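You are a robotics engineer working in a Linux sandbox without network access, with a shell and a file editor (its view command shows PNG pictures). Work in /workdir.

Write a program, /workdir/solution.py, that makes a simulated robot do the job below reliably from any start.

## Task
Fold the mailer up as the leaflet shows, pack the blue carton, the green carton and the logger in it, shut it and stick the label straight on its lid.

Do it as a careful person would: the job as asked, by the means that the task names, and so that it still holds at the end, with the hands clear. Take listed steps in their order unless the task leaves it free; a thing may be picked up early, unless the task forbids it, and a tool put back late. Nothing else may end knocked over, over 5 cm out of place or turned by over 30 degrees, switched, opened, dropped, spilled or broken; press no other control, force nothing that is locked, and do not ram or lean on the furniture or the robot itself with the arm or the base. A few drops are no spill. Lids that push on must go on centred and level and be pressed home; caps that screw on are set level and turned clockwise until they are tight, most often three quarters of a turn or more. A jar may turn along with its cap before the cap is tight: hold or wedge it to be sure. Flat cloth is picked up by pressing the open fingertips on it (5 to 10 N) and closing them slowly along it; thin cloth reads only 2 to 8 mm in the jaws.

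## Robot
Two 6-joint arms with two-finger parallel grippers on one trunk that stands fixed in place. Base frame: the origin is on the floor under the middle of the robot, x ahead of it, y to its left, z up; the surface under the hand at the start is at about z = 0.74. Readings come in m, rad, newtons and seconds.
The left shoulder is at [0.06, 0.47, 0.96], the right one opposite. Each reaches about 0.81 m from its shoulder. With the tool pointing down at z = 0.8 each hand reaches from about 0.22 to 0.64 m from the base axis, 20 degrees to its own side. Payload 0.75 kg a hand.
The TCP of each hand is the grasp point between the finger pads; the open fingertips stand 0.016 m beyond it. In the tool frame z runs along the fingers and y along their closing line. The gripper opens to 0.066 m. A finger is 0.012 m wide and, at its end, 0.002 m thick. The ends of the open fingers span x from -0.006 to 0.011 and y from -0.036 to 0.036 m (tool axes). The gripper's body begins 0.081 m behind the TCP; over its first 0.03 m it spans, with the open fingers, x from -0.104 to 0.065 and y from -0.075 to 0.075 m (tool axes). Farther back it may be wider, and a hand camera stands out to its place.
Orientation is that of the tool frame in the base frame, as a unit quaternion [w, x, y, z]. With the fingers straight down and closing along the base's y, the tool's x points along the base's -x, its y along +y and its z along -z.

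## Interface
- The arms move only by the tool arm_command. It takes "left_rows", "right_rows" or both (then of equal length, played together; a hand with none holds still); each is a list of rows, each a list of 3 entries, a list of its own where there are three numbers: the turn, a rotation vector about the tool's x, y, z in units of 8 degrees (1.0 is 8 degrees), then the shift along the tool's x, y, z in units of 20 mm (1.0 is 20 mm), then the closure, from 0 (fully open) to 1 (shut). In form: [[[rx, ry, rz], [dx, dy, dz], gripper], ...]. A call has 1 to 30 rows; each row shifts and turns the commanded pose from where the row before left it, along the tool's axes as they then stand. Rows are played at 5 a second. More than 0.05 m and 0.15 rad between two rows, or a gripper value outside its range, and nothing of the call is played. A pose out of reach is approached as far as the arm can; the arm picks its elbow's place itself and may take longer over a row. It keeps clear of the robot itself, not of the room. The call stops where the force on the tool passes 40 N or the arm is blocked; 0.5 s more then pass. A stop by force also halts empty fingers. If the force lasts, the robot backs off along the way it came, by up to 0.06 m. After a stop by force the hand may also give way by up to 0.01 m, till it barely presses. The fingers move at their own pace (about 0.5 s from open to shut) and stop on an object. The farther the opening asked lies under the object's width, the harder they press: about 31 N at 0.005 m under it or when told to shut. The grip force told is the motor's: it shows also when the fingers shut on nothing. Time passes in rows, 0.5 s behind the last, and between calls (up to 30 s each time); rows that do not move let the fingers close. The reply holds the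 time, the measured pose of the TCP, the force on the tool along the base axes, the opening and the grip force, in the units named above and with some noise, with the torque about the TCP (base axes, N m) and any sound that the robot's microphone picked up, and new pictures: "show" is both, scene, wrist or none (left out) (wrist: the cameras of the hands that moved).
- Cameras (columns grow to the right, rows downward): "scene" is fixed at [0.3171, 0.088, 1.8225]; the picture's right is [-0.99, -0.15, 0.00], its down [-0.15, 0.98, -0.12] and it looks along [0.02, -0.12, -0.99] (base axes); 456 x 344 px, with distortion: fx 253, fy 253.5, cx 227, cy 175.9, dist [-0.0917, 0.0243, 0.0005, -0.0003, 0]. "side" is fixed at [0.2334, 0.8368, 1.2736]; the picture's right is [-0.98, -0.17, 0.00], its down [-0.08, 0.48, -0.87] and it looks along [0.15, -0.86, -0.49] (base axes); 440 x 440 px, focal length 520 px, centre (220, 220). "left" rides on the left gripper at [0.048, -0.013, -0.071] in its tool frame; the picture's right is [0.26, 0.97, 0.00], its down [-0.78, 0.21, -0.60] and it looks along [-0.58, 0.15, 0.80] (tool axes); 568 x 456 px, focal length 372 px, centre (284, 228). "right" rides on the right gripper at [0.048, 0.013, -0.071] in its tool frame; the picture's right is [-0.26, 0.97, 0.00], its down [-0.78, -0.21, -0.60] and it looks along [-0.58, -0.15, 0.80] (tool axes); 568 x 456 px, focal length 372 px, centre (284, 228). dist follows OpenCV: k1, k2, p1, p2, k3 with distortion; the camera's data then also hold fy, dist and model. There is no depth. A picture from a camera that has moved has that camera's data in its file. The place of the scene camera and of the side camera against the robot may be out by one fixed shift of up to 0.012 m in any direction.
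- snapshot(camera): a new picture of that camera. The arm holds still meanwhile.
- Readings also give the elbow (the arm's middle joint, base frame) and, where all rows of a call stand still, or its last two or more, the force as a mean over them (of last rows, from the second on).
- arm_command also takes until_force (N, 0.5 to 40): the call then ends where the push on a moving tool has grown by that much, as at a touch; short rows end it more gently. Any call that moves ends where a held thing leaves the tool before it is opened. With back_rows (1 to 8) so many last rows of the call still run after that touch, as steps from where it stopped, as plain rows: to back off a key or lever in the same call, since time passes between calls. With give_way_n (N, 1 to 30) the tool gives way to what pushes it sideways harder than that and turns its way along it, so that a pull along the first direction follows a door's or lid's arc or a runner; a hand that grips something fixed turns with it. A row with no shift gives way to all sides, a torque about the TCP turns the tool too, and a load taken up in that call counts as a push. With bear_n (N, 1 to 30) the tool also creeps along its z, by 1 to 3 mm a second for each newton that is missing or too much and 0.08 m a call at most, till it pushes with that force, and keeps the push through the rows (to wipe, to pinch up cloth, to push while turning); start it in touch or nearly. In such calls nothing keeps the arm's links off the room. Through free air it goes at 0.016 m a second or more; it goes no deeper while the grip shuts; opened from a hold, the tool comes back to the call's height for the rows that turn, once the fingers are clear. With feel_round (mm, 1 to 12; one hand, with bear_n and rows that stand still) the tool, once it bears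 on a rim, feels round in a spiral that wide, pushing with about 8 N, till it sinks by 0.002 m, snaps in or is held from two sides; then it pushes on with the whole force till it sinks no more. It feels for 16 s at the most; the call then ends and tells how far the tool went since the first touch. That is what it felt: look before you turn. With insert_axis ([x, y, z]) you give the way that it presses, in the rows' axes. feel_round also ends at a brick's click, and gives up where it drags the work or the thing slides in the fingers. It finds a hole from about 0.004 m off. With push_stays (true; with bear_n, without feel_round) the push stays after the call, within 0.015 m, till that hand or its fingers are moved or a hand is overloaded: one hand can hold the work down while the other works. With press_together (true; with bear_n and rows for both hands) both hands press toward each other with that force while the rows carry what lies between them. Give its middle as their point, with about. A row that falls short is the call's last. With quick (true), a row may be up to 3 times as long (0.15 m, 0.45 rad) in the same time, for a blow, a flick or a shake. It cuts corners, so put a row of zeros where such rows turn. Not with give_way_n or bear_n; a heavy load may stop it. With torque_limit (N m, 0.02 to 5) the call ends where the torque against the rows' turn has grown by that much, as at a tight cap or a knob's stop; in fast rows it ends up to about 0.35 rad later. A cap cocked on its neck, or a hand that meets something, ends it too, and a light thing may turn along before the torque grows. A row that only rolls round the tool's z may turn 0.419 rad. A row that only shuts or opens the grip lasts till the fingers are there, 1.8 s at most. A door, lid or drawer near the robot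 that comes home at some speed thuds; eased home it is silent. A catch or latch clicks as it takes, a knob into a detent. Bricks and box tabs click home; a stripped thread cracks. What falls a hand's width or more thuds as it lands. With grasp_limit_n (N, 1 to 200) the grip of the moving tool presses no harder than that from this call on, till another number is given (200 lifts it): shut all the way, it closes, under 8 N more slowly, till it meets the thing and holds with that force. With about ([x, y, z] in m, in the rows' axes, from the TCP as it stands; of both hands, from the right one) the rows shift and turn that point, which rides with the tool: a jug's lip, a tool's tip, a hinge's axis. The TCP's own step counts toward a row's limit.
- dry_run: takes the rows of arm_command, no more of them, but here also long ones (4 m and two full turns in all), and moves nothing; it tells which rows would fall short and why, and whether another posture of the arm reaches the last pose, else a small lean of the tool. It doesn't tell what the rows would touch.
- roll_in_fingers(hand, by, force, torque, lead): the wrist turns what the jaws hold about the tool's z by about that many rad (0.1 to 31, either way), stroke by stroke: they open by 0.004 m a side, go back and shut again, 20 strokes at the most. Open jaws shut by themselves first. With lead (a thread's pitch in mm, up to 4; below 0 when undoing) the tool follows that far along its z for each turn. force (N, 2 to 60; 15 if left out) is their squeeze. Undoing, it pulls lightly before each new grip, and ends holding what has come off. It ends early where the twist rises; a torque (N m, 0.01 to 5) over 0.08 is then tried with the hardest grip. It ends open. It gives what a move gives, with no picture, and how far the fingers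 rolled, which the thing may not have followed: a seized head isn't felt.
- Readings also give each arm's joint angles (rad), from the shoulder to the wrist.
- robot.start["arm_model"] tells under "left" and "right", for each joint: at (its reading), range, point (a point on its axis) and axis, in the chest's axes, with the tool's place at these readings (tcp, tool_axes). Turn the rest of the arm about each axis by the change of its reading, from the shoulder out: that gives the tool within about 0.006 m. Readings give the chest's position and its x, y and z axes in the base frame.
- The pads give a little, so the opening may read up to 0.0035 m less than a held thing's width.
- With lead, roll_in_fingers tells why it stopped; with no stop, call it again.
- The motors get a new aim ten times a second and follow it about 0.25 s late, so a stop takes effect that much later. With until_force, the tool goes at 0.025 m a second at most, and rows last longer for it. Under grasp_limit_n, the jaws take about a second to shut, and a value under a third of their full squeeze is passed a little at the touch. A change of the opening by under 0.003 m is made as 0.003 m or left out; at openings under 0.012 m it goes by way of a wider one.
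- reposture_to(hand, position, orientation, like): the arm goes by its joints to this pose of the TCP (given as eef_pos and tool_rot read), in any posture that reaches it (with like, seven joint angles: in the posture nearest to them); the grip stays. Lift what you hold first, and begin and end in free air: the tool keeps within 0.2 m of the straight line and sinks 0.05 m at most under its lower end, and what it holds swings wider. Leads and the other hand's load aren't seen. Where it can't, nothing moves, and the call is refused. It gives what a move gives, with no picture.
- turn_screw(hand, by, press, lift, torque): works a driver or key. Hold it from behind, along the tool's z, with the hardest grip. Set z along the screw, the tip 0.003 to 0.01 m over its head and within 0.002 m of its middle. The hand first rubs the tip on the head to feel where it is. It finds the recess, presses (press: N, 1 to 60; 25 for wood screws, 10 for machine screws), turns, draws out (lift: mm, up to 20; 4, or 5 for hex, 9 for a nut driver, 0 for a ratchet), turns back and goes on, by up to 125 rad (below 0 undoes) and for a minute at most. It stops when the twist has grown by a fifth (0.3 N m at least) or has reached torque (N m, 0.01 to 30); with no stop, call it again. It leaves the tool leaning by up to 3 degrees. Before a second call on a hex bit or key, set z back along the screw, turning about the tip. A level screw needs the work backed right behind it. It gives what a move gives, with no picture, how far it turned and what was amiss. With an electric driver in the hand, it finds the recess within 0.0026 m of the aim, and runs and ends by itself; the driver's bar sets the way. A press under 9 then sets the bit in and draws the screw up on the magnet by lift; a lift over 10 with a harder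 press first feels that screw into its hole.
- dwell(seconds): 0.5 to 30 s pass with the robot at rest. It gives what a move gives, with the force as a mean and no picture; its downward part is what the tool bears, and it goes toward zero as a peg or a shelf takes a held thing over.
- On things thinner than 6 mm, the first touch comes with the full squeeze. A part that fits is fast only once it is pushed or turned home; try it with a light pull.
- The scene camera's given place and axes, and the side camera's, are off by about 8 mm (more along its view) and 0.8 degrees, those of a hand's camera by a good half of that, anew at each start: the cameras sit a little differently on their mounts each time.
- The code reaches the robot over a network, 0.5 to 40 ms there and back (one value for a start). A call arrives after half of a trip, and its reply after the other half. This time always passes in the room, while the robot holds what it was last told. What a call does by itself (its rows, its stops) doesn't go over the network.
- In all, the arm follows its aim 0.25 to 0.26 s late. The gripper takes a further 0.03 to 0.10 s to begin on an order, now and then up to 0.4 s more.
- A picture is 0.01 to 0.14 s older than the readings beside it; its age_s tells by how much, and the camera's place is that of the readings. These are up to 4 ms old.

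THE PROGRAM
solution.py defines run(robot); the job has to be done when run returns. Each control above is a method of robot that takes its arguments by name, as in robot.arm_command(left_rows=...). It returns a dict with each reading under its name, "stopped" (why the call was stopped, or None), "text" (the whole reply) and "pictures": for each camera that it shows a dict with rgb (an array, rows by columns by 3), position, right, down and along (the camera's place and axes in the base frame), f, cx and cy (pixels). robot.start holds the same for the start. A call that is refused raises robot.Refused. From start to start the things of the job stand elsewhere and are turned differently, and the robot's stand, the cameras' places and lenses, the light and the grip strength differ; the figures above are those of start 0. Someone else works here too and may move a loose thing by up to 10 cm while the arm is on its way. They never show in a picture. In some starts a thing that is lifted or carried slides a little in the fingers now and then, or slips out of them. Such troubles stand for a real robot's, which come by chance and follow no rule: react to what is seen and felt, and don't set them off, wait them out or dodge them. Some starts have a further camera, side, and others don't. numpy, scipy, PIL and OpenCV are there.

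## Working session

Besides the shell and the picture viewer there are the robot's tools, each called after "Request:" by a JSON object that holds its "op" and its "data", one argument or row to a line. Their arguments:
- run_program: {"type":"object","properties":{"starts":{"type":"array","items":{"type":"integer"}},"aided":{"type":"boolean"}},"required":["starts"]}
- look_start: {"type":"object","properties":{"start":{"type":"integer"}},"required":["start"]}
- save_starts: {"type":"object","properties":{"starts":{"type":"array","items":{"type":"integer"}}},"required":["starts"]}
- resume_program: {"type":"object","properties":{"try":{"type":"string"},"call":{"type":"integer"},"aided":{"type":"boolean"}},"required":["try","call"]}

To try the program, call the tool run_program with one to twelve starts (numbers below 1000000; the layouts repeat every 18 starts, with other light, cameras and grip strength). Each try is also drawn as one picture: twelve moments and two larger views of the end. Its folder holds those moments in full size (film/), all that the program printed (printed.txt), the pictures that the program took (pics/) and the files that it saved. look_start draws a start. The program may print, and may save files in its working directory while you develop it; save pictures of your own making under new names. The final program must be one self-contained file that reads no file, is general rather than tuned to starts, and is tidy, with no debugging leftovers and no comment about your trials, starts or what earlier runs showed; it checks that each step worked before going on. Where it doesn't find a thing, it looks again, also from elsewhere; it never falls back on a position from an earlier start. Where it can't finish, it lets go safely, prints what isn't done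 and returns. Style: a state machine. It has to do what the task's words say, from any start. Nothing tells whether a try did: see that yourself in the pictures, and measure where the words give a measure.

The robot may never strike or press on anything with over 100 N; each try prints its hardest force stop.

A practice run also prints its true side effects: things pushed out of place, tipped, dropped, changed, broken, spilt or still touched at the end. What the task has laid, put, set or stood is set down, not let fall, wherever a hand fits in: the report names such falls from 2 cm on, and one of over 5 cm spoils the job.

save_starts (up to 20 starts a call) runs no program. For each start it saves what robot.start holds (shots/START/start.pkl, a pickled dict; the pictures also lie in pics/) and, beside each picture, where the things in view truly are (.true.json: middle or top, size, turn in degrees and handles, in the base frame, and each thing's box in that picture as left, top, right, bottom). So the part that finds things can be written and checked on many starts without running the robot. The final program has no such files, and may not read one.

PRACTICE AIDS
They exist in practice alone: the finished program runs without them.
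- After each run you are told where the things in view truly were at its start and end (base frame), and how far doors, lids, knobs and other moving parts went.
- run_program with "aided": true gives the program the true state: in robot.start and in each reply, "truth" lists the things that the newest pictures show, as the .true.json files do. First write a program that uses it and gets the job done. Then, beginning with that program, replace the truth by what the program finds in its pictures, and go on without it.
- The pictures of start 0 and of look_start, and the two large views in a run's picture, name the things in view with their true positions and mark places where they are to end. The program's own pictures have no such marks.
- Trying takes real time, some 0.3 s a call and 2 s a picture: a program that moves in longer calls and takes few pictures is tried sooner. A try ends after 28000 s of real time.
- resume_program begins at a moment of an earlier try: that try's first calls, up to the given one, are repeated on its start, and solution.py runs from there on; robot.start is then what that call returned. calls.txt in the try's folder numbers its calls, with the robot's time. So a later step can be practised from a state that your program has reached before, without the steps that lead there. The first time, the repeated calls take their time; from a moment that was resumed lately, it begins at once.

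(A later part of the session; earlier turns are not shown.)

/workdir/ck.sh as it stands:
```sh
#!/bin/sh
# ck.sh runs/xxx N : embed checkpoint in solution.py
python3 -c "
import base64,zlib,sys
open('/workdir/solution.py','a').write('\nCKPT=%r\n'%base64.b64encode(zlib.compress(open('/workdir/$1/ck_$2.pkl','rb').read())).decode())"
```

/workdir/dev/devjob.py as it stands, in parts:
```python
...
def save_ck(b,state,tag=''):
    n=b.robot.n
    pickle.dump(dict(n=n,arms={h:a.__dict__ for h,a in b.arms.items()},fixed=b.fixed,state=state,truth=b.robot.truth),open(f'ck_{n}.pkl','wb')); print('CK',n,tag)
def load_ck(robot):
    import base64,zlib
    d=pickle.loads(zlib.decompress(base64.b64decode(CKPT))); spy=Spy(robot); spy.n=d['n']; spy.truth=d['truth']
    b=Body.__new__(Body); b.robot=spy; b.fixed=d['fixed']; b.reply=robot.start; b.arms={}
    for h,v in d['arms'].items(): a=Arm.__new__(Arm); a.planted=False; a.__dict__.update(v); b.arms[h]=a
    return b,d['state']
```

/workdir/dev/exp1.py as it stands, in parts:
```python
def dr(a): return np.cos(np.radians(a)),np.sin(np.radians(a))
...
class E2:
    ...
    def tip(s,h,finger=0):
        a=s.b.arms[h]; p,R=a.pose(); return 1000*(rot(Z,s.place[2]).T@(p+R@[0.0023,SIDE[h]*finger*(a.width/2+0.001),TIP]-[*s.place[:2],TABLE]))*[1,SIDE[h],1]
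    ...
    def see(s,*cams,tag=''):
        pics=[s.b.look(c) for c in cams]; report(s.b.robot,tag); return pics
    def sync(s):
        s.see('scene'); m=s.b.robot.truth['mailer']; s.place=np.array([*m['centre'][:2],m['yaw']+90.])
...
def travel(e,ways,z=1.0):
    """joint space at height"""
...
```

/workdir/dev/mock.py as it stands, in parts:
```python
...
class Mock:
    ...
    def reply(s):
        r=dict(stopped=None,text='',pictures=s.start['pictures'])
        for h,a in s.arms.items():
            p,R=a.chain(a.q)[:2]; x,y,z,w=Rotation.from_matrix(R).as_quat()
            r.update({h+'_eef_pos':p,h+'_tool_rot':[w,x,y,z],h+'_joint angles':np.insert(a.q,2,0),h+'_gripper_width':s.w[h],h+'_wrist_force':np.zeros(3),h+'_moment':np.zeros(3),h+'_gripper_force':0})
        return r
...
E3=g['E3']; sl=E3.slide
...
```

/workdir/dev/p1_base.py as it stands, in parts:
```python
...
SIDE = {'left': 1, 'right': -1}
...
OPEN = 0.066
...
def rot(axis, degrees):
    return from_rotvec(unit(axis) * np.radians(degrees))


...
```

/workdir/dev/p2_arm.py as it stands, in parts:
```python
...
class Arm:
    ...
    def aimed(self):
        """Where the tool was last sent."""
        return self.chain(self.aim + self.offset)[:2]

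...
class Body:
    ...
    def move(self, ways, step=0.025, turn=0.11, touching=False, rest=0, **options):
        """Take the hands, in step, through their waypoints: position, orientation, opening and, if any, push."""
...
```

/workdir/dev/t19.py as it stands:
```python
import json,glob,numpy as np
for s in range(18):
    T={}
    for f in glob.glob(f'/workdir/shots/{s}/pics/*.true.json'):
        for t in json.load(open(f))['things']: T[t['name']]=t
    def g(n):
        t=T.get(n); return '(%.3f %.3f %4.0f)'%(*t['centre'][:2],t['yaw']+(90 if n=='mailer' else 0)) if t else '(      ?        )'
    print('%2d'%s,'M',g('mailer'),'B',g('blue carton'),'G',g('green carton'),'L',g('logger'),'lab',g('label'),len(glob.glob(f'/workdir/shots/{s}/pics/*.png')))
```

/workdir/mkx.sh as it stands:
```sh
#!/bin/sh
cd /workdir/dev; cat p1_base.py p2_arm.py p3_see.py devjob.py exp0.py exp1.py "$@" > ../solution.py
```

```bash
cd /workdir && cat dev/p3_see.py dev/devjob.py dev/mock.py dev/chk.py dev/t17.py; ls runs/038_start17 runs/038_start17/pics | head -60; cat runs/038_start17/printed.txt | tail -60
```

```text
# ---------------------------------------------------------------- seeing

def camera_pose(picture):
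    return np.column_stack([picture['right'], picture['down'], picture['along']]), np.array(picture['position'], float)


def project(picture, pose, points):
    """Pixels of points, for a camera whose axes and place are given in the points' frame."""
    local = (points - pose[1]) @ pose[0]
    depth = np.maximum(local[..., 2], 0.01)
    x, y = local[..., 0] / depth, local[..., 1] / depth
    if 'dist' in picture:
        k1, k2, p1, p2, k3 = picture['dist']
        r = np.minimum(x * x + y * y, 2.0)
        x, y = x * k + 2 * p1 * x * y + p2 * (r + 2 * x * x), y * k + p1 * (r + 2 * y * y) + 2 * p2 * x * y
    return np.stack([picture['f'] * x + picture['cx'], picture.get('fy', picture['f']) * y + picture['cy']], -1) - 0.5


def sample(image, pixels, outside=None):
    shape = pixels.shape[:-1]
    grid = pixels.reshape(-1, shape[-1], 2).astype(np.float32)
    border = dict(borderMode=cv2.BORDER_REPLICATE) if outside is None else dict(borderValue=outside)
    return cv2.remap(image, grid[..., 0], grid[..., 1], cv2.INTER_LINEAR, **border).reshape(*shape, *image.shape[2:])


def prepare(picture):
    """Add the smoothed colours and the masks of the card and of the table top."""
    smooth = cv2.GaussianBlur(picture['rgb'].astype(np.float32), (0, 0), 0.8)
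    r, g, b = cv2.split(smooth)
    greenish = (g - r) / (g + r + 8)
    card = (greenish > 0.14) & (b > 0.5 * g) & (b < 1.15 * g)
    table = (g > 70) & (g > 0.93 * r) & (greenish < 0.14) & (b < 0.85 * g)
    return dict(picture, smooth=smooth, red=r, card=card.astype(np.float32), table=table.astype(np.float32))


def seen_from(place, pose):
    """A camera's pose in the frame of a thing that lies on the table at place = (x, y, yaw)."""
    R = rot(Z, place[2])
    return R.T @ pose[0], R.T @ (pose[1] - [place[0], place[1], TABLE])


def nudged(pose, shift, degrees):
    return from_rotvec(np.radians(degrees)) @ pose[0], pose[1] + shift


def silhouette(picture, pose, angles, names):
    """Outline points of the named panels that should show against the background, with pixels and normals."""
    poses = panel_poses(angles)
    height, width = picture['red'].shape
    mask = np.zeros((height, width), np.uint8)
    for name, (R, t) in poses.items():
        outline = BLANK[name][3] @ R.T + t
        if ((outline - pose[1]) @ pose[0][:, 2]).min() > 0.012:
            cv2.fillPoly(mask, [np.round(project(picture, pose, outline) * 8).astype(np.int32)], 1, shift=3)
    found, pixels, normals = [], [], []
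    for name in names:
        R, t = poses[name]
        flat, direction = SAMPLES[name]
        points = flat @ R.T + t
        pixel = project(picture, pose, points)
        along, outward, upward = (project(picture, pose, points + 1e-4 * d @ R.T) - pixel
                                  for d in (direction, np.cross(direction, Z), Z))
        normal = along[:, ::-1] * [-1, 1] / (np.linalg.norm(along, axis=1, keepdims=True) + 1e-12)
        normal *= np.sign((normal * outward).sum(1, keepdims=True))
        flat = flat + Z * CARD / 2 * np.sign((normal * upward).sum(1, keepdims=True))
        pixel = project(picture, pose, flat @ R.T + t)
        keep = (pixel > 3).all(1) & (pixel < [width - 4, height - 4]).all(1)
        keep &= (points - pose[1]) @ pose[0][:, 2] > 0.03
        keep &= sample(mask, pixel[:, None] + normal[:, None] * np.array([[2.5], [5], [9]])).max(1) == 0
        found.append((name, flat[keep]))
        pixels.append(pixel[keep])
        normals.append(normal[keep])
    return found, np.vstack(pixels), np.vstack(normals)


def find_edges(picture, pixels, normals, reach):
    """Distance along each normal to the step from card to table, and whether there is one."""
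    offsets = np.arange(-reach - 8, reach + 8.1, 0.5)
    lines = pixels[:, None] + normals[:, None] * offsets[:, None]
    red, card, table = (sample(picture[key], lines) for key in ('red', 'card', 'table'))
    k = np.arange(16, len(offsets) - 16)
    rise = (red[:, k + 2] - red[:, k - 2]) / (red[:, k + 2] + red[:, k - 2] + 200)
    inside = np.maximum.reduce([card[:, k - 6], card[:, k - 11], card[:, k - 16]]) > 0.5
    score = rise * (inside & (table[:, k + 6] > 0.5) & (rise > 0.03)) * (1 - 0.5 * (offsets[k] / (reach + 1)) ** 2)
    i, j = np.arange(len(pixels)), np.clip(score.argmax(1), 1, len(k) - 2)
    a, b, c = rise[i, j - 1], rise[i, j], rise[i, j + 1]
    return offsets[k][j] + 0.5 * np.clip(0.5 * (a - c) / np.minimum(a - 2 * b + c, -1e-6), -1, 1), score[i, j] > 0


def fit_outline(pictures, model, size, reaches, names=tuple(BLANK), extra=None, x=None):
    """Fit the mailer's outline to the pictures.

    model(x) gives the cameras' poses in the mailer's frame and the crease angles; x is in units of its
    own expected spread. Returns x, its covariance and the number of matching edge points in each picture.
    """
    x = np.zeros(size) if x is None else x
    for reach in reaches:
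        poses, angles = model(x)
        matches = []
        for picture, pose in zip(pictures, poses):
            found, pixels, normals = silhouette(picture, pose, angles, names)
            shift, good = find_edges(picture, pixels, normals, reach) if len(pixels) else (np.zeros(0), np.zeros(0, bool))
            matches.append((found, (pixels + normals * shift[:, None])[good], normals[good], good))

        def misfit(x):
            poses, angles = model(x)
            panels = panel_poses(angles)
            out = []
            for picture, pose, (found, targets, normals, good) in zip(pictures, poses, matches):
                points = np.vstack([flat @ panels[name][0].T + panels[name][1] for name, flat in found])[good]
                out.append(((project(picture, pose, points) - targets) * normals).sum(1))
            return np.concatenate(out + ([extra(x)] if extra else []))

        r = misfit(x)
        J = np.stack([(misfit(x + 1e-3 * e) - r) / 1e-3 for e in np.eye(size)], 1)
        step = np.zeros(size)
        for scale in (reach, reach / 2, reach / 3, reach / 4):
            weight = 1 / (1 + ((r + J @ step) / scale) ** 2) ** 2 / max(2.0, reach / 2) ** 2
            H = J.T @ (J * weight[:, None]) + np.eye(size)
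            step = -np.linalg.solve(H, J.T @ (weight * r) + x)
        x = x + step
    parts = np.split(np.abs(r + J @ step) < 1.5, np.cumsum([len(match[1]) for match in matches]))
    return x, np.linalg.inv(H), [int(part.sum()) for part in parts[:len(pictures)]]


def find_flat_blank(picture):
    """Place of the flat blank in a picture from above, and the share of it that shows."""
    step = 0.004
    xs, ys = np.arange(-0.1, 0.8, step), np.arange(-0.55, 0.55, step)
    pixels = project(picture, picture['pose'], np.stack(np.meshgrid(xs, ys, [TABLE + CARD], indexing='ij'), -1)[:, :, 0])
    evidence = sample(picture['card'] - picture['table'], pixels, 0)
    best = (-np.inf, None, 0)
    for yaw in range(-60, 61, 3):
        shape = np.zeros((141, 141), np.uint8)
        for panel in BLANK.values():
            cv2.fillPoly(shape, [np.round(((panel[3] @ rot(Z, yaw).T)[:, 1::-1] / step + 70) * 8).astype(np.int32)], 1, shift=3)
        score = cv2.matchTemplate(evidence, (2.0 * shape - cv2.dilate(shape, np.ones((11, 11)))).astype(np.float32), cv2.TM_CCORR)
        i, j = np.unravel_index(score.argmax(), score.shape)
        if score[i, j] > best[0]:
            best = (score[i, j], np.array([xs[i + 70], ys[j + 70], yaw]), (evidence[i:i + 141, j:j + 141][shape > 0] > 0).mean())
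    return best[1], best[2]


def align_camera(picture, place):
    """Pose of an uncalibrated camera in the frame of the flat blank, and the number of edge points that match."""
    pose = seen_from(place, picture['pose'])
    found, _, normals = silhouette(picture, pose, {}, tuple(BLANK))
    if len(normals) < 20:
        return pose, 0
    points = np.vstack([flat for _, flat in found])
    turns = np.stack(np.meshgrid(*[np.arange(-6, 6.1, 1.0)] * 2, np.arange(-6, 6.1, 2.0)), -1).reshape(-1, 3) @ pose[0].T
    pixels = np.array([project(picture, nudged(pose, 0, turn), points) for turn in turns])
    evidence = picture['card'] - picture['table']
    score = sum(sample(evidence, pixels - d * normals, 0) - sample(evidence, pixels + d * normals, 0) for d in (4, 9))
    pose = nudged(pose, 0, turns[score.sum(1).argmax()])
    x, _, counts = fit_outline([picture], lambda x: ([nudged(pose, x[:3] * 0.015, x[3:] * 3)], {}), 6, (20, 14, 9, 5, 3))
    return nudged(pose, x[:3] * 0.015, x[3:] * 3), counts[0]


def fingertip_outline():
    points, directions = [], []
    for s in (-1, 1):
        a, b, c, d = np.array([mm(7.5, 34, 16), mm(-2.9, 34, 16), mm(-13.5, 36.9, -14), mm(13.2, 49.6, -14)]) * [1, s, 1]
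        for start, end, count in ((d, a + mm(0, s * 1.2, 0), 14), (a, b, 8), (b, c, 14)):
            points.append(start + (end - start) * np.linspace(0.12, 0.88, count)[:, None])
            directions.append(np.tile((end - start) * s, (count, 1)))
    return np.vstack(points), np.vstack(directions)


def find_fingertips(arm, pictures):
    """The open fingers stay dark in all pictures: their outline tells how the camera sits on the hand."""
    picture = pictures[0]
    bright = np.max([p['smooth'][..., 1] for p in pictures], 0)
    R, p = arm.mount
    points, directions = fingertip_outline()

    def outline(shift):
        pixels = project(picture, (R, p + shift), points)
        along = project(picture, (R, p + shift), points + 1e-3 * directions) - pixels
        return pixels, along[:, ::-1] * [-1, 1] / np.linalg.norm(along, axis=1, keepdims=True)

    shifts = np.stack(np.meshgrid(*[np.arange(-0.0165, 0.017, 0.0015)] * 3), -1).reshape(-1, 3)
    pixels, normals = project(picture, (R, p), points - shifts[:, None]), outline(0)[1]
    level = np.log(bright + 30)
    shift = shifts[np.clip(sample(level, pixels + 4 * normals) - sample(level, pixels - 4 * normals), -0.4, 0.4).mean(1).argmax()]
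    for reach in (10, 6, 3):
        pixels, normals = outline(shift)
        offsets = np.arange(-reach, reach + 0.1, 0.25)
        lines = pixels[:, None] + normals[:, None] * offsets[:, None]
        rise = sample(bright, lines + normals[:, None]) - sample(bright, lines - normals[:, None])
        targets, normals = pixels + normals * offsets[rise.argmax(1)][:, None], normals * (rise.max(1, keepdims=True) > 10)
        shift = least_squares(lambda s: ((outline(s)[0] - targets) * normals).sum(1), shift, loss='soft_l1', x_scale=0.001).x
    return shift, lambda mount: ((project(picture, mount, points) - targets) * normals).sum(1)


def calibrate(body, pictures, place):
    """Joint offsets, camera mounts and the blank's place, from pictures of the flat blank."""
    aligned = [(picture, *align_camera(picture, place)) for picture in pictures]
    aligned = [(picture, pose) for picture, pose, count in aligned if count > 60]
    if any(sum(picture['name'] == hand for picture, _ in aligned) < 3 for hand in HANDS):
        return None
    tips = {hand: find_fingertips(body.arms[hand], [p for p in pictures if p['name'] == hand]) for hand in HANDS}
    joint_spread = np.radians([1.2, 0.6, 0.6, 2.5, 1.5, 2.0])

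    def unpack(x):
        arms = {}
        for hand, part in zip(HANDS, (x[3:15], x[15:27])):
            arms[hand] = (part[:6] * joint_spread, nudged(body.arms[hand].mount, part[6:9] * 0.006, part[9:] * 0.4))
        return place + x[:3] * [0.02, 0.02, 3], arms

    def misfit(x):
        where, arms = unpack(x)
        out = [x] + [tips[hand][1](arms[hand][1]) / 2 for hand in HANDS]
        for picture, seen in aligned:
            if picture['name'] in HANDS:
                offset, mount = arms[picture['name']]
                p, R = body.arms[picture['name']].chain(picture['q'] + offset)[:2]
                pose, spread = seen_from(where, (R @ mount[0], p + R @ mount[1])), (0.001, 0.001, 0.004)
            else:
                pose, spread = seen_from(where, picture['pose']), (0.01, 0.01, 0.02)
            turn = seen[0] @ pose[0].T
            out += [(pose[1] - turn.T @ seen[1]) / spread[0] / 1.5, (pose[1] - seen[1]) / spread[1] / 1.5, to_rotvec(turn) / spread[2]]
        return np.concatenate(out)

    x = np.zeros(27)
    x[9:12], x[21:24] = (tips[hand][0] / 0.006 for hand in HANDS)
    x = least_squares(misfit, x, max_nfev=10).x
    where, arms = unpack(least_squares(misfit, x, loss='soft_l1', max_nfev=20).x)
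    for hand in HANDS:
        body.arms[hand].offset, body.arms[hand].mount = arms[hand]
    for picture, _ in aligned:
        if picture['name'] not in HANDS:
            def model(x):
                return [seen_from(where, nudged(picture['pose'], x[:3] * 0.008, x[3:] * 0.8))], {}
            x = fit_outline([picture], model, 6, (10, 6, 4, 3, 3))[0]
            body.fixed[picture['name']] = nudged(picture['pose'], x[:3] * 0.008, x[3:] * 0.8)
    return where


def fit_mailer(pictures, place, angles, free=(), reaches=(14, 9, 5, 3, 3), names=tuple(BLANK), spread=(0.008, 0.008, 3), slack=10.0):
    """Refine the mailer's place and the free crease angles; also their spreads and the matching edge points."""
    count = len(free)

    def unpack(x):
        return place + x[:3] * spread, {**angles, **{name: angles.get(name, 0.0) + slack * d for name, d in zip(free, x[3:])}}

    def model(x):
        where, folded = unpack(x)
        return [seen_from(where, nudged(picture['pose'], part[:3] * 0.001, part[3:] * (0.25 if picture['name'] in HANDS else 0.03)))
                for picture, part in zip(pictures, x[3 + count:].reshape(-1, 6))], folded

    x, covariance, counts = fit_outline(pictures, model, 3 + count + 6 * len(pictures), reaches, names)
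    return (*unpack(x), dict(zip(free, slack * np.sqrt(np.diag(covariance)[3:]))), counts)


import pickle, time
np.set_printoptions(linewidth=200,suppress=True,precision=1)
class Spy:
    """dev: records truth and pictures"""
    def __init__(s,robot): s.rb=robot; s.start=robot.start; s.Refused=robot.Refused; s.n=0; s.truth={}; s.fresh=set(); s.note(robot.start)
    def note(s,r):
        for t in r.get('truth') or []: s.truth[t['name']]=t; s.fresh.add(t['name'])
        if 'text' in r:
            for l in r['text'].split('\n'):
                if ': [' not in l and not l.startswith(('time_s','left_gr','right_gr','left_hand','taken')) and l.strip() and 'picture' not in l and 'stops so far' not in l: print('   >',s.n,l[:200])
        return r
    def __getattr__(s,k):
        f=getattr(s.rb,k)
        def g(**kw):
            s.n+=1; return s.note(f(**kw))
        return g
def short(n): return n.replace('mailer ','').replace('right ','R').replace('left ','L').replace(' wall','').replace('wall ','').replace('lid wing','wing').replace('front ear','fear').replace('back ear','bear').replace(' flap','')
def report(spy,tag=''):
    m=spy.truth.get('mailer')
    if m: print(f'[{spy.n}]',tag,' '.join(f"{short(k)}={v['now']:.0f}" for k,v in sorted(spy.truth.items()) if 'now' in v and k in spy.fresh and abs(v['now'])>0.5),'|',m['centre'],m['yaw']+90,'tilt',m['tilt'])
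    spy.fresh=set()
BASE_CALL=0; CKPT=None
def save_ck(b,state,tag=''):
    n=b.robot.n
    pickle.dump(dict(n=n,arms={h:a.__dict__ for h,a in b.arms.items()},fixed=b.fixed,state=state,truth=b.robot.truth),open(f'ck_{n}.pkl','wb')); print('CK',n,tag)
def load_ck(robot):
    import base64,zlib
    d=pickle.loads(zlib.decompress(base64.b64decode(CKPT))); spy=Spy(robot); spy.n=d['n']; spy.truth=d['truth']
    b=Body.__new__(Body); b.robot=spy; b.fixed=d['fixed']; b.reply=robot.start; b.arms={}
    for h,v in d['arms'].items(): a=Arm.__new__(Arm); a.planted=False; a.__dict__.update(v); b.arms[h]=a
    return b,d['state']
"""kinematic dry run of solution.py: checks row limits and reach. truth is static except for slides."""
import runpy,pickle,sys,copy,numpy as np,io,contextlib,os
os.chdir('/tmp'); G=runpy.run_path('/workdir/solution.py'); g=G['run'].__globals__
from scipy.spatial.transform import Rotation
class Refused(Exception): pass
class Mock:
    Refused=Refused
    def __init__(s):
        s.start=pickle.load(open('/workdir/shots/17/start.pkl','rb')); s.calls=0; s.rows=0; s.worst={}
    def bind(s,b):
        s.b=b; s.arms=copy.deepcopy(b.arms); s.cmd={h:a.chain(a.command)[:2] for h,a in s.arms.items()}; s.w={h:a.width for h,a in s.arms.items()}
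    def reply(s):
        r=dict(stopped=None,text='',pictures=s.start['pictures'])
        for h,a in s.arms.items():
            p,R=a.chain(a.q)[:2]; x,y,z,w=Rotation.from_matrix(R).as_quat()
            r.update({h+'_eef_pos':p,h+'_tool_rot':[w,x,y,z],h+'_joint angles':np.insert(a.q,2,0),h+'_gripper_width':s.w[h],h+'_wrist_force':np.zeros(3),h+'_moment':np.zeros(3),h+'_gripper_force':0})
        return r
    def arm_command(s,**k):
        s.calls+=1
        for h,a in s.arms.items():
            rows=k.get(h+'_rows') or []; assert len(rows)<=30
            for i,(r,d,c) in enumerate(rows):
                r=np.radians(8)*np.array(r); d=0.02*np.array(d)
                if np.linalg.norm(d)>0.05 or np.linalg.norm(r)>0.15: raise Refused(f'row {i} {h} {np.linalg.norm(d)} {np.linalg.norm(r)}')
                p,R=s.cmd[h]; s.cmd[h]=(p+R@d,R@g['from_rotvec'](r)); q,miss=a.solve(*s.cmd[h],a.q); a.q=q-a.softness(q)[0]; s.w[h]=0.066*(1-c)
                if miss>0.001: print('MISS',s.calls,h,i,miss,file=sys.stderr)
                if abs(q[4])<0.2 or abs(q[3])>2.7 or abs(q[5])>2.8 or q[4]>2.05: s.worst[s.calls,h]=np.round(q,2)
        s.rows+=len(k.get('left_rows') or k.get('right_rows')); return s.reply()
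    def dwell(s,**k): s.calls+=1; return s.reply()
    def snapshot(s,**k): s.calls+=1; return s.reply()
m=Mock(); old=g['load_ck']
def load(rb):
    b,st=old(rb); m.bind(b); return b,st
g['load_ck']=load; g['prepare']=lambda p:dict(p); g['save_ck']=lambda *a,**k:None
E3=g['E3']; sl=E3.slide
def slide(e,goal,**k):
    sl(e,goal,**k); t=e.b.robot.truth['mailer']; t['centre'][:2]=goal[:2]; t['yaw']=goal[2]-90; e.place=goal
E3.slide=slide
N=g['now']; FAKE=eval(sys.argv[1]) if len(sys.argv)>1 else {}
g['now']=lambda b,n: FAKE[n] if n in FAKE else N(b,n)
with contextlib.redirect_stdout(io.StringIO()): g['run'](m)
print('mock ok',m.calls,'calls',m.rows,'rows'); [print(' near limit',k,v) for k,v in m.worst.items()]
"""dev: clearance checker. poses in the mailer frame."""
import pickle
from scipy.spatial import ConvexHull
exec(open('/workdir/dev/p1_base.py').read()+open('/workdir/dev/p2_arm.py').read())
np.set_printoptions(linewidth=200,suppress=True,precision=1)
START=pickle.load(open('/workdir/shots/17/start.pkl','rb'))
ARMS={h:Arm(START,h) for h in HANDS}
def boxp(x0,x1,y0,y1,z0,z1): return np.array([[x,y,z] for x in(x0,x1) for y in(y0,y1) for z in(z0,z1)],float)
def parts(w):
    h=w*500; P={}
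    for s in(-1,1):
        P['f%+d'%s]=np.vstack([boxp(-3,7.5,h+0.5,h+2.5,16,16),boxp(-13.5,13.2,h+3,h+16,-14,-14),boxp(-26,20,h+6,h+32,-50,-50),boxp(-30,20,h+6,h+42,-81,-81)])*[1,s,1]
    P['body']=boxp(-35,20,-75,75,-135,-81); P['d405']=boxp(-108,-35,-25,25,-135,-84); P['cam']=boxp(20,65,-28,28,-111,-71); P['wrist']=boxp(-35,35,-35,35,-230,-135)
    return {k:v/1000 for k,v in P.items()}
def surf(V,step=0.006):
    H=ConvexHull(V); out=[]
    for a,b,c in V[H.simplices]:
        n=max(2,int(max(np.linalg.norm(a-b),np.linalg.norm(a-c),np.linalg.norm(b-c))/step)+1)
        out+=[a+(b-a)*i/n+(c-a)*j/n for i in range(n+1) for j in range(n+1-i)]
    return np.array(out)
GRID={}
for n,p in BLANK.items():
    o=p[3]; g=np.stack(np.meshgrid(np.arange(o[:,0].min(),o[:,0].max(),.003),np.arange(o[:,1].min(),o[:,1].max(),.003)),-1).reshape(-1,2)
    g=[q for q in g if cv2.pointPolygonTest((o[:,:2]*1000).astype(np.float32),tuple(q*1000),False)>0]
    g=np.vstack([np.c_[g,np.full(len(g),CARD/2)],outline_samples(o,0.0015)[0]]); GRID[n]=np.vstack([g+Z*CARD/2,g-Z*CARD/2])
def short(n): return n.replace('right ','R').replace('left ','L').replace('front ear','fear').replace('back ear','bear')
def both(**k): return {s+' '+n.replace('fear','front ear').replace('bear','back ear'):v for n,v in k.items() for s in HANDS}
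def check(hand,W,angles,place=(0.365,0.02,0),other=None,lim=8,tag='',extra={}):
    p,R,w=W[:3]; M=rot(Z,place[2]); o=np.array([*place[:2],TABLE]); out=[]
    pl,Rl=M.T@(p-o),M.T@R; poses=panel_poses(angles)
    obs={n:(GRID[n]@poses[n][0].T+poses[n][1],GRID[n]) for n in BLANK}
    if other is not None:
        P=np.vstack([surf(V) for V in parts(other[2]).values()]); P=(P@other[1].T+other[0]-o)@M; obs['HAND']=(P,P)
    for n,P in extra.items(): obs[n]=(P,P)
    hulls={k:ConvexHull(V).equations for k,V in parts(w).items()}
    for n,(P,flat) in obs.items():
        L=(P-pl)@Rl; best=(1e9,)
        for k,E in hulls.items():
            d=(L@E[:,:3].T+E[:,3]).max(1); i=d.argmin()
            if d[i]<best[0]: best=(d[i],k,i)
        d,k,i=best
        if d*1000<(lim if n!='HAND' else 25): out.append(f"{short(n)}:{d*1000:.0f}[{k} z{L[i,2]*1000:.0f} @{flat[i,0]*1000:.0f},{flat[i,1]*1000:.0f}]")
    V=np.vstack([V for k,V in parts(w).items() if k[0]!='f'])@R.T+p
    low=(V[:,2].min()-TABLE)*1000; S=np.vstack([surf(V,0.02) for V in parts(w).values()])@R.T+p
    pl=np.maximum(S[:,0]-0.19,S[:,2]-0.84).min()*1000
    a=ARMS[hand]; a.q,miss=a.solve(p,R,a.q)
    wr=a.chain(a.q)[2]; reach=np.linalg.norm(wr[4]-wr[1])
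    print(tag,hand[0],'reach %.3f'%reach,'MISS %.0f'%(miss*1000) if miss>1e-3 else '','q',np.round(a.q[3:],1),'low %.0f'%low if low<90 else '','plate %.0f'%pl if pl<30 else '',' '.join(out))
def grip(hand,place,tip,tilt,opening=0.0,finger=0):
    S=np.diag([1.0,SIDE[hand],1.0]); M=rot(Z,place[2])
    R=M@S@rot(Y,-(tilt[3] if len(tilt)>3 else 0))@rot(X,-tilt[0])@rot(Y,-tilt[1])@DOWN@rot(Z,tilt[2])@S
    return np.array([*place[:2],TABLE])+M@S@mm(*tip)-R@[0.0023,SIDE[hand]*finger*(opening/2+0.001),TIP],R,opening
def dr(a): return np.cos(np.radians(a)),np.sin(np.radians(a))
exec(open('/workdir/dev/chk.py').read())
pl=(0.33,0.04,22); A={'front':78}
for L in (2.4,-28): check('left',grip('left',pl,(199,50,3),(0,-L,90),OPEN,-1),A,pl,tag='pry')
H=grip('right',pl,(-10,192,3),(10,0,-90),OPEN)
def arc(a):
    r,v,L,sw=(np.interp(a,(0,8,25,60,90,120,142),t) for t in ((184,184,184,180,176,170,165),(74,68,56,54,54,52,52),(42,50,62,62,58,45,35),(0,0,0,-8,-15,-18,-20)))
    c,s=dr(a); return (54+r*c,v,1.4+r*s),(L,0,0,sw)
for th,ph in ((0,0),(7,8),(22,25),(38,42),(55,60),(70,75),(85,90),(100,105),(116,120),(136,141)):
    check('left',grip('left',pl,*arc(ph),OPEN,1),{**A,'back':th,'lid':6*(th>0),'tuck':18},pl,H,tag=str(th),lim=15)
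for th in (100,120,136): check('right',H,{**A,'back':th,'lid':6},pl,lim=15)
runs/038_start17:
calls.txt
ck_129.pkl
ck_81.pkl
film
film.png
pics
printed.txt
solution.py

runs/038_start17/pics:
095_scene.json
095_scene.png
096_scene.json
096_scene.png
104_scene.json
104_scene.png
118_left.json
118_left.png
121_left.json
121_left.png
122_scene.json
122_scene.png
125_scene.json
125_scene.png
131_left.json
131_left.png
133_left.json
133_left.png
134_side.json
134_side.png
136_left.json
136_left.png
137_side.json
137_side.png
139_left.json
139_left.png
140_side.json
140_side.png
143_left.json
143_left.png
144_side.json
144_side.png
146_left.json
146_left.png
147_side.json
147_side.png
149_left.json
149_left.png
150_side.json
150_side.png
156_side.json
156_side.png
157_left.json
157_left.png
158_scene.json
158_scene.png
[75]  front=77 | [0.375, 0.023, 0.742] -1.0 tilt 0
   slid [330.4  42.5  21.5]
[81]  Ltop=1 Rtop=1 | [0.332, 0.041, 0.742] 22.0 tilt 0
CK 81 
   85 down in [199.   49.8   0.7] out [266.2  50.4  -2.4] F [-11.4   5.6  25.1] M0.84 w65.3 0.0
   86 2.4 in [199.   49.8   0.7] out [266.2  50.5  -2.4] F [-12.3   7.   26.6] M0.87 w65.3 0.1
   87 2.1 in [199.   49.8   0.6] out [266.2  50.4  -2.4] F [ 0.7 -1.7 26.9] M0.17 w65.3 0.0
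   88 1.8 in [199.   49.8   0.4] out [266.9  50.4  -2.3] F [ 9.8 -5.1 28.3] M-0.98 w66.0 0.1
   89 shut in [198.9  49.9   0.5] out [264.1  50.4  -2.3] F [ 7.6 -3.3 27. ] M-0.67 w63.3 6.8
   91 top in [199.9  51.2   1. ] out [244.6  51.6  24.2] F [ 7.  -5.5 10.5] M-0.22 w48.3 0.0
[92]  Rtop=1 | [0.333, 0.041, 0.742] 22.0 tilt 0
[95]  Rtop=1 | [0.332, 0.04, 0.742] 22.0 tilt 0
[96]  Rtop=1 | [0.332, 0.04, 0.742] 22.0 tilt 0
   98 r [-10. 192.   1.   0.   0. -16.] -> [-10.7 192.    1.1] F [ 2.1  1.7 23.1] w65.8
[99]   | [0.332, 0.04, 0.742] 22.0 tilt 0
   101 l [238.  92.  10.] -> [238.3  93.5   9.6] F [-6.5  3.6  3.7] w66.0 | H [-10.8 192.1   1.2] [ 2.2  1.5 21.9]
   102 l [238.  90.  -1.   0.   0.  -3.] -> [238.6  89.7  -1.2] F [ 0.6 -0.1  8.5] w65.1 | H [-10.8 192.1   1.1] [ 1.9  1.6 22.8]
   103 l [238.   74.   -0.2   0.   -2.    0. ] -> [235.2  67.5   3.1] F [ 2.1 -0.3 -1.9] w66.0 | H [-10.6 192.1   1.2] [ 3.1  1.3 22.3]
[104]   | [0.334, 0.041, 0.742] 22.0 tilt 0
   105 l [236.2  68.   27.    0.   -2.    0. ] -> [233.7  63.7  29.2] F [ 9.2 -2.8 -5.2] w66.0 | H [-10.6 192.2   1.2] [ 3.7  1.9 23.7]
[107]   | [0.334, 0.041, 0.742] 22.0 tilt 0
   108 l [220.8  56.   79.2   0.   -0.5   0. ] -> [220.5  54.6  79.9] F [ 9.  -2.7 -4.8] w66.0 | H [-10.6 192.1   1.2] [ 5.8  4.9 23.6]
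[110]   | [0.334, 0.041, 0.742] 22.0 tilt 0
   111 l [144.   54.  157.3   0.   -0.    0. ] -> [143.7  53.7 157.8] F [ 8.5 -2.4 -4.8] w66.0 | H [-10.7 192.2   1.1] [ 5.   3.9 24. ]
[113]  front=76 | [0.334, 0.041, 0.742] 22.0 tilt 0
   114 l [ 54.   54.  177.4   0.   -0.    0. ] -> [ 53.7  53.2 177.7] F [ 7.4 -4.2 -3.2] w66.0 | H [-10.7 192.2   1.1] [ 4.8  3.7 24.1]
[116]  front=76 | [0.334, 0.041, 0.742] 22.0 tilt 0
   117 l [-31.   52.  148.6   0.   -0.    0. ] -> [-31.1  51.8 147.5] F [-3.8  5.6  1.1] w66.0 | H [-10.7 192.2   1.1] [ 4.5  4.1 21.8]
[119]  front=76 | [0.334, 0.041, 0.742] 22.0 tilt 0
   120 l [-74.4  52.  105.4   0.   -0.    0. ] -> [-73.2  51.3 104.7] F [-4.3  5.3  0. ] w66.0 | H [-10.7 192.2   1.1] [ 3.9  3.  23.2]
[122]  front=76 Ltop=1 | [0.334, 0.041, 0.742] 22.0 tilt 0
   124 l [132.7  54.  162.7   0.   -0.    0. ] -> [133.3  53.5 162.9] F [-6.4  1.9  1.9] w66.0 | H [-10.8 192.3   1.2] [ 2.6  3.1 22.7]
   125 l [132.7 190.  182.7] -> [132.6 188.8 181.9] F [ 6.8 -2.8 -3.2] w66.0 | H [-10.8 192.3   1.2] [ 3.5  2.9 22.9]
[128]  front=76 Ltop=1 | [0.334, 0.041, 0.742] 22.0 tilt 0
[129]  front=76 | [0.334, 0.041, 0.742] 22.0 tilt 0
CK 129 
```

```bash
cd /workdir && ls runs/038_start17/film; cat dev/mont.py dev/crop.py; python3 dev/t19.py; cat shots/17/pics/*scene.true.json | head -150
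```

```text
00_101s.png
01_101s.png
02_107s.png
03_114s.png
04_116s.png
05_130s.png
06_140s.png
07_148s.png
08_157s.png
09_166s.png
10_184s.png
11_184s.png
import sys,glob,os
from PIL import Image,ImageDraw
def mont(files,out='/workdir/v/a.png',cols=3,scale=1.0,flip=True):
    ims=[]
    for f in files:
        im=Image.open(f).convert('RGB')
        if flip and ('left' in os.path.basename(f) or 'right' in os.path.basename(f)): im=im.rotate(180)
        w=int(568*scale); im=im.resize((w,int(im.height*w/im.width)),Image.LANCZOS) if im.width/im.height>1.1 else im.resize((int(456*scale),int(456*scale)),Image.LANCZOS)
        ImageDraw.Draw(im).text((3,3),os.path.basename(f)[:-4],fill=(255,255,0)); ims.append(im)
    w=max(i.width for i in ims);h=max(i.height for i in ims)
    W=Image.new('RGB',(w*cols,h*((len(ims)+cols-1)//cols)))
    for k,im in enumerate(ims): W.paste(im,((k%cols)*w,(k//cols)*h))
    W.save(out)
if __name__=='__main__':
    a=sys.argv[1:]; cols=int(a[0]); sc=float(a[1]); mont([f for f in a[2:] if f.endswith(".png")],cols=cols,scale=sc)
import sys,glob,os
from PIL import Image,ImageDraw
# crop.py cols zoom x0 y0 x1 y1 files
a=sys.argv[1:]; cols=int(a[0]); z=float(a[1]); box=tuple(map(int,a[2:6])); fs=[f for f in a[6:] if f.endswith('.png')]
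ims=[]
for f in fs:
    im=Image.open(f).convert('RGB').crop(box); im=im.resize((int(im.width*z),int(im.height*z)),Image.LANCZOS); ImageDraw.Draw(im).text((3,3),os.path.basename(f)[:-4],fill=(255,255,0)); ims.append(im)
w,h=ims[0].size; W=Image.new('RGB',(w*cols,h*((len(ims)+cols-1)//cols)))
for k,im in enumerate(ims): W.paste(im,((k%cols)*w,(k//cols)*h))
W.save('/workdir/v/a.png')
 0 M (0.334 -0.028  -24) B (0.273 0.338   86) G (0.348 0.332   86) L (0.419 0.327   86) lab (0.395 -0.325  -70) 4
 1 M (0.327 0.029  -38) B (0.304 0.342   98) G (0.378 0.353   98) L (0.449 0.364   98) lab (0.306 -0.380  -72) 4
 2 M (0.353 0.070   -2) B (0.359 0.452   73) G (0.431 0.429   73) L (0.499 0.408   73) lab (0.416 -0.320  -66) 4
 3 M (0.365 -0.015  -27) B (0.330 0.344   72) G (0.401 0.320   72) L (0.469 0.298   72) lab (0.451 -0.387  -75) 4
 4 M (0.324 -0.040  -36) B (0.389 0.283 -174) G (0.381 0.357 -174) L (0.373 0.429 -174) lab (0.337 -0.311 -104) 4
 5 M (0.283 0.015    0) B (0.377 0.322  -94) G (0.303 0.328  -94) L (0.231 0.334  -94) lab (0.350 -0.379  -61) 4
 6 M (0.331 0.071    0) B (0.397 0.484   32) G (0.436 0.420   32) L (0.474 0.359   32) lab (0.390 -0.273  -80) 4
 7 M (0.339 -0.003    8) B (0.424 0.422  -21) G (0.397 0.352  -21) L (0.372 0.285  -21) lab (0.378 -0.356  -75) 4
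 8 M (0.273 0.053  -31) B (0.412 0.400  -69) G (0.342 0.373  -69) L (0.275 0.347  -69) lab (0.293 -0.310  -89) 4
 9 M (0.372 0.025  -12) B (0.514 0.404 -105) G (0.442 0.423 -105) L (0.372 0.442 -105) lab (0.361 -0.253 -118) 4
10 M (0.258 0.022   15) B (0.256 0.350  116) G (0.324 0.382  116) L (0.389 0.413  116) lab (0.335 -0.298  -75) 4
11 M (0.320 -0.010  -17) B (0.381 0.427  -19) G (0.357 0.357  -19) L (0.333 0.289  -19) lab (0.404 -0.356  -81) 4
12 M (0.333 0.111    1) B (0.468 0.421  -97) G (0.394 0.430  -97) L (0.322 0.439  -97) lab (0.388 -0.255 -101) 4
13 M (0.385 0.016   34) B (0.476 0.333 -105) G (0.404 0.353 -105) L (0.334 0.372 -105) lab (0.353 -0.304  -97) 4
14 M (0.339 0.022   21) B (0.332 0.458   11) G (0.346 0.384   11) L (0.360 0.313   11) lab (0.392 -0.294 -119) 4
15 M (0.280 -0.017   16) B (0.365 0.426  -43) G (0.314 0.371  -43) L (0.265 0.319  -43) lab (0.301 -0.357  -89) 4
16 M (0.319 -0.008  -12) B (0.329 0.358   71) G (0.400 0.334   71) L (0.468 0.311   71) lab (0.363 -0.378  -87) 4
17 M (0.340 0.048    0) B (0.439 0.474  -26) G (0.406 0.407  -26) L (0.374 0.342  -26) lab (0.359 -0.316  -83) 4
{"time_s": 0.0, "things": [{"name": "mailer", "centre": [0.34, 0.048, 0.741], "size": [0.191, 0.108, 0.003], "yaw": -90.0, "tilt": 0, "foot_top_z": [0.74, 0.743], "box": [192, 198, 254, 232]}, {"name": "blue carton", "centre": [0.439, 0.474, 0.763], "size": [0.092, 0.044, 0.03], "yaw": -26.0, "tilt": 0, "foot_top_z": [0.748, 0.778], "box": [83, 176, 105, 197]}, {"name": "mailer inside", "top": [0.344, 0.048, 0.743], "size": [0.147, 0.081], "yaw": -90.0}, {"name": "green carton", "centre": [0.406, 0.407, 0.758], "size": [0.082, 0.04, 0.02], "yaw": -26.0, "tilt": 0, "foot_top_z": [0.748, 0.768], "box": [101, 179, 126, 205]}, {"name": "logger", "centre": [0.374,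 0.342, 0.757], "size": [0.07, 0.036, 0.018], "yaw": -26.0, "tilt": 0, "foot_top_z": [0.748, 0.766], "box": [121, 189, 142, 212]}, {"name": "label", "centre": [0.359, -0.316, 0.815], "size": [0.06, 0.09, 0.0], "yaw": -83.0, "tilt": 0, "foot_top_z": [0.814, 0.816], "box": [331, 190, 357, 217]}, {"name": "mailer front wall", "centre": [0.258, 0.048, 0.741], "moves": "turns", "axis": [0.0, 1.0, 0.0], "pivot": [0.286, 0.048, 0.741], "now": -0.0, "shut_open": [90.0, 0.0], "box": [192, 231, 254, 250]}, {"name": "mailer right front ear", "centre": [0.26, -0.068, 0.741], "handles": [[0.264, -0.086, 0.741]], "moves": "turns", "axis": [-1.0, 0.0, 0.0], "pivot": [0.258, -0.044, 0.741], "now": -0.0, "shut_open": [90.0, 0.0], "box": [253, 233, 269, 250]}, {"name": "mailer right outer wall", "centre": [0.34, -0.075, 0.741], "moves": "turns", "axis": [-1.0, 0.0, 0.0], "pivot": [0.34, -0.047, 0.741], "now": -0.0, "shut_open": [90.0, 0.0], "box": [254, 199, 272, 233]}, {"name": "mailer right wall top", "centre": [0.34, -0.106, 0.741], "moves": "turns", "axis": [-1.0, 0.0, 0.0], "pivot": [0.34, -0.102, 0.741], "now": 0.0, "shut_open": [90.0, 0.0], "box": [271, 217, 274, 232]}, {"name": "mailer back wall", "centre": [0.421, 0.049, 0.741], "moves": "turns", "axis": [0.0, -1.0, 0.0], "pivot": [0.394, 0.049, 0.741], "now": -0.0, "shut_open": [90.0, 0.0], "box": [195, 182, 233, 199]}, {"name": "mailer right inner wall", "centre": [0.34, -0.136, 0.741], "handles": [[0.34, -0.155, 0.741]], "moves": "turns", "axis": [-1.0, 0.0, 0.0], "pivot": [0.34, -0.109, 0.741], "now": 0.0, "shut_open": [90.0, 0.0], "box": [273, 209, 291, 232]}, {"name": "mailer right back ear", "centre": [0.42, -0.067, 0.741], "handles": [[0.416, -0.086, 0.741]], "moves": "turns", "axis": [-1.0, 0.0, 0.0], "pivot": [0.422, -0.044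, 0.741], "now": 0.0, "shut_open": [90.0, 0.0]}, {"name": "mailer left front ear", "centre": [0.259, 0.164, 0.741], "handles": [[0.263, 0.183, 0.741]], "moves": "turns", "axis": [1.0, 0.0, 0.0], "pivot": [0.257, 0.141, 0.741], "now": -0.0, "shut_open": [90.0, 0.0], "box": [177, 232, 193, 248]}, {"name": "mailer left outer wall", "centre": [0.339, 0.172, 0.741], "moves": "turns", "axis": [1.0, 0.0, 0.0], "pivot": [0.339, 0.144, 0.741], "now": -0.0, "shut_open": [90.0, 0.0], "box": [174, 198, 195, 232]}, {"name": "mailer left wall top", "centre": [0.339, 0.203, 0.741], "moves": "turns", "axis": [1.0, 0.0, 0.0], "pivot": [0.339, 0.199, 0.741], "now": 0.0, "shut_open": [90.0, 0.0], "box": [173, 199, 178, 230]}]}
```

```bash
cd /workdir && python3 dev/mont.py 3 0.9 runs/038_start17/pics/118_left.png runs/038_start17/pics/121_left.png runs/038_start17/pics/131_left.png runs/038_start17/pics/134_side.png runs/038_start17/pics/122_scene.png runs/038_start17/pics/156_side.png; ls v pics start0/pics
```

```text
pics:

start0/pics:
000_left.json
000_left.png
000_right.json
000_right.png
000_scene.json
000_scene.png
000_side.json
000_side.png

v:
010_start17_left.npz
010_start17_right.npz
010_start4_left.npz
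010_start4_right.npz
E.pkl
a.png
res_010_start17_left.npy
res_010_start17_right.npy
res_010_start4_left.npy
res_010_start4_right.npy
```

View /workdir/v/a.png

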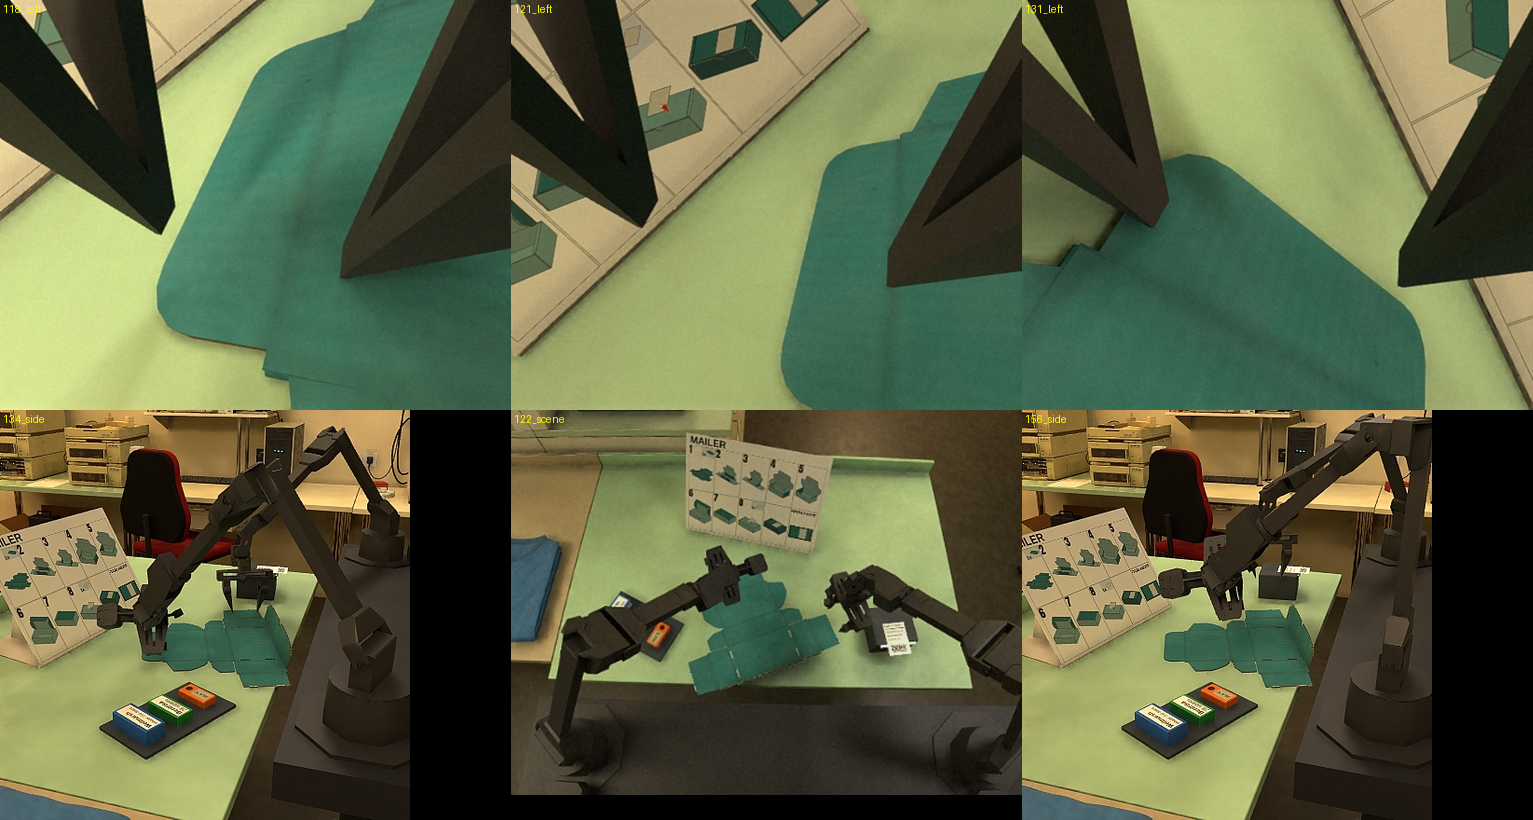

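```bash
cd /workdir && sed -n '72,95p' runs/038_start17/calls.txt | cut -c1-150; grep -n "shut\|top\|down" runs/034_start17/printed.txt | head; grep -n "shut\|top \|down" runs/028_start17/printed.txt | head
```

```text
72 100.7 s snapshot
73 100.8 s snapshot
74 100.8 s snapshot
75 100.8 s snapshot
76 106.8 s arm_command
77 108.2 s arm_command
78 109.9 s arm_command
79 113.7 s arm_command
80 116.0 s arm_command
81 116.0 s snapshot
82 122.7 s arm_command
83 125.8 s arm_command
84 127.4 s arm_command
85 129.7 s arm_command
86 130.4 s arm_command
87 131.2 s arm_command
88 131.9 s arm_command
89 133.3 s arm_command
90 139.8 s arm_command
91 140.6 s arm_command
92 140.6 s snapshot
93 142.3 s arm_command
94 144.1 s arm_command
95 144.1 s snapshot
2:   34 down in [-44.8  76.6   0.5] out [-112.3   76.4   -2.5] F [ 5.2 -6.2 24.2] M0.38 w65.5 0.1
5:   37 shut in [-45.3  76.7   0.6] out [-109.8   77.    -2. ] F [-0.6  1.5 20.3] M-0.92 w62.5 7.6
6:   39 top in [-45.3  75.3   0.9] out [-95.   75.   36.1] F [-9.6 10.  25.6] M-0.63 w58.9 8.8
6:   44 down in [164.1  66.7   1.3] out [164.3 133.9  -1.8] F [ 6.4 -5.8 24.7] M0.94 w65.3 0.1
9:   47 shut in [163.8  68.6   0.7] out [163.5 130.1  -1.6] F [-4.1  2.2 20.9] M-0.85 w59.5 8.4
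```

```bash
cd /workdir && cat > dev/e20.py <<'EOF'
def pry2(e,h,edge,out,top,f=10,down=18,bias=0.3,spin=None,dwell=15,gap=3):
    b=e.b; a=b.arms[h]; L0=2.4
    spin=(0 if out=='side' else 90) if spin is None else spin
    d=np.array({'front':[-1,0],'far':[1,0],'side':[0,1]}[out]); g=-1 if spin==0 or out=='far' else 1
    u,v=np.array(edge)+d*(gap-67)
    def W(L,z,F,w,cmd):
        p,R,_,P=e.W(h,(u,v,z,0,0,-F),(L*d[1],-L*d[0],spin),w,g); return p,R,cmd,P
    def moment(): return np.array(b.reply[h+'_moment'])@np.cross(rot(Z,e.place[2])@[d[0],d[1]*SIDE[h],0],Z)
    def say(t): print('  ',b.robot.n,t,'in',e.tip(h,g),'out',e.tip(h,-g),'F',a.force,'M%.2f'%moment(),'w%.1f'%(a.width*1000),b.reply[h+'_gripper_force'],np.round(a.q*1000))
    L=L0+bias
    b.move({h:[W(L,70,0,OPEN,OPEN),W(L,12,0,OPEN,OPEN)]})
    b.move({h:[W(L,2,0,OPEN,OPEN),W(L,2,down,OPEN,OPEN)]},step=0.003,touching=True); say('down'); a.planted=True
    b.move({h:[W(L,2,down,OPEN-0.003,0.054)]},touching=True,rest=5,grasp_limit_n=f); say('shut'); e.see(h)
    w=a.width; a.planted=False
    for t in (1,2,4,7,11,top/2,top):
        b.move({h:[W(L-t,2,down,w-0.007*(1-dr(t)[0]),0.048)]},touching=True,turn=0.04); say(t); e.see(h)
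    p,R=a.aimed(); b.move({h:[(p,R,0.048,a.push/2),(p,R,OPEN,a.push/2)]},touching=True,rest=1)
    b.move({h:[(p,R,OPEN),(p+0.07*Z,R,OPEN)]},touching=True); e.see(h); e.sync()
def run(robot):
    b,place=load_ck(robot); e=E3(b,place); e.sync()
    e.travel({'right':e.W('right',(-10,192,110),(10,0,-90),OPEN),'left':e.W('left',(230,50,110),(0,0,90),OPEN)})
    pry2(e,'left',(263,40),'far',30,f=11); save_ck(b,e.place)
EOF
./mkx.sh exp2.py e20.py && ./ck.sh runs/038_start17 81 && python3 dev/mock.py
```

```text
mock ok 25 calls 90 rows
```

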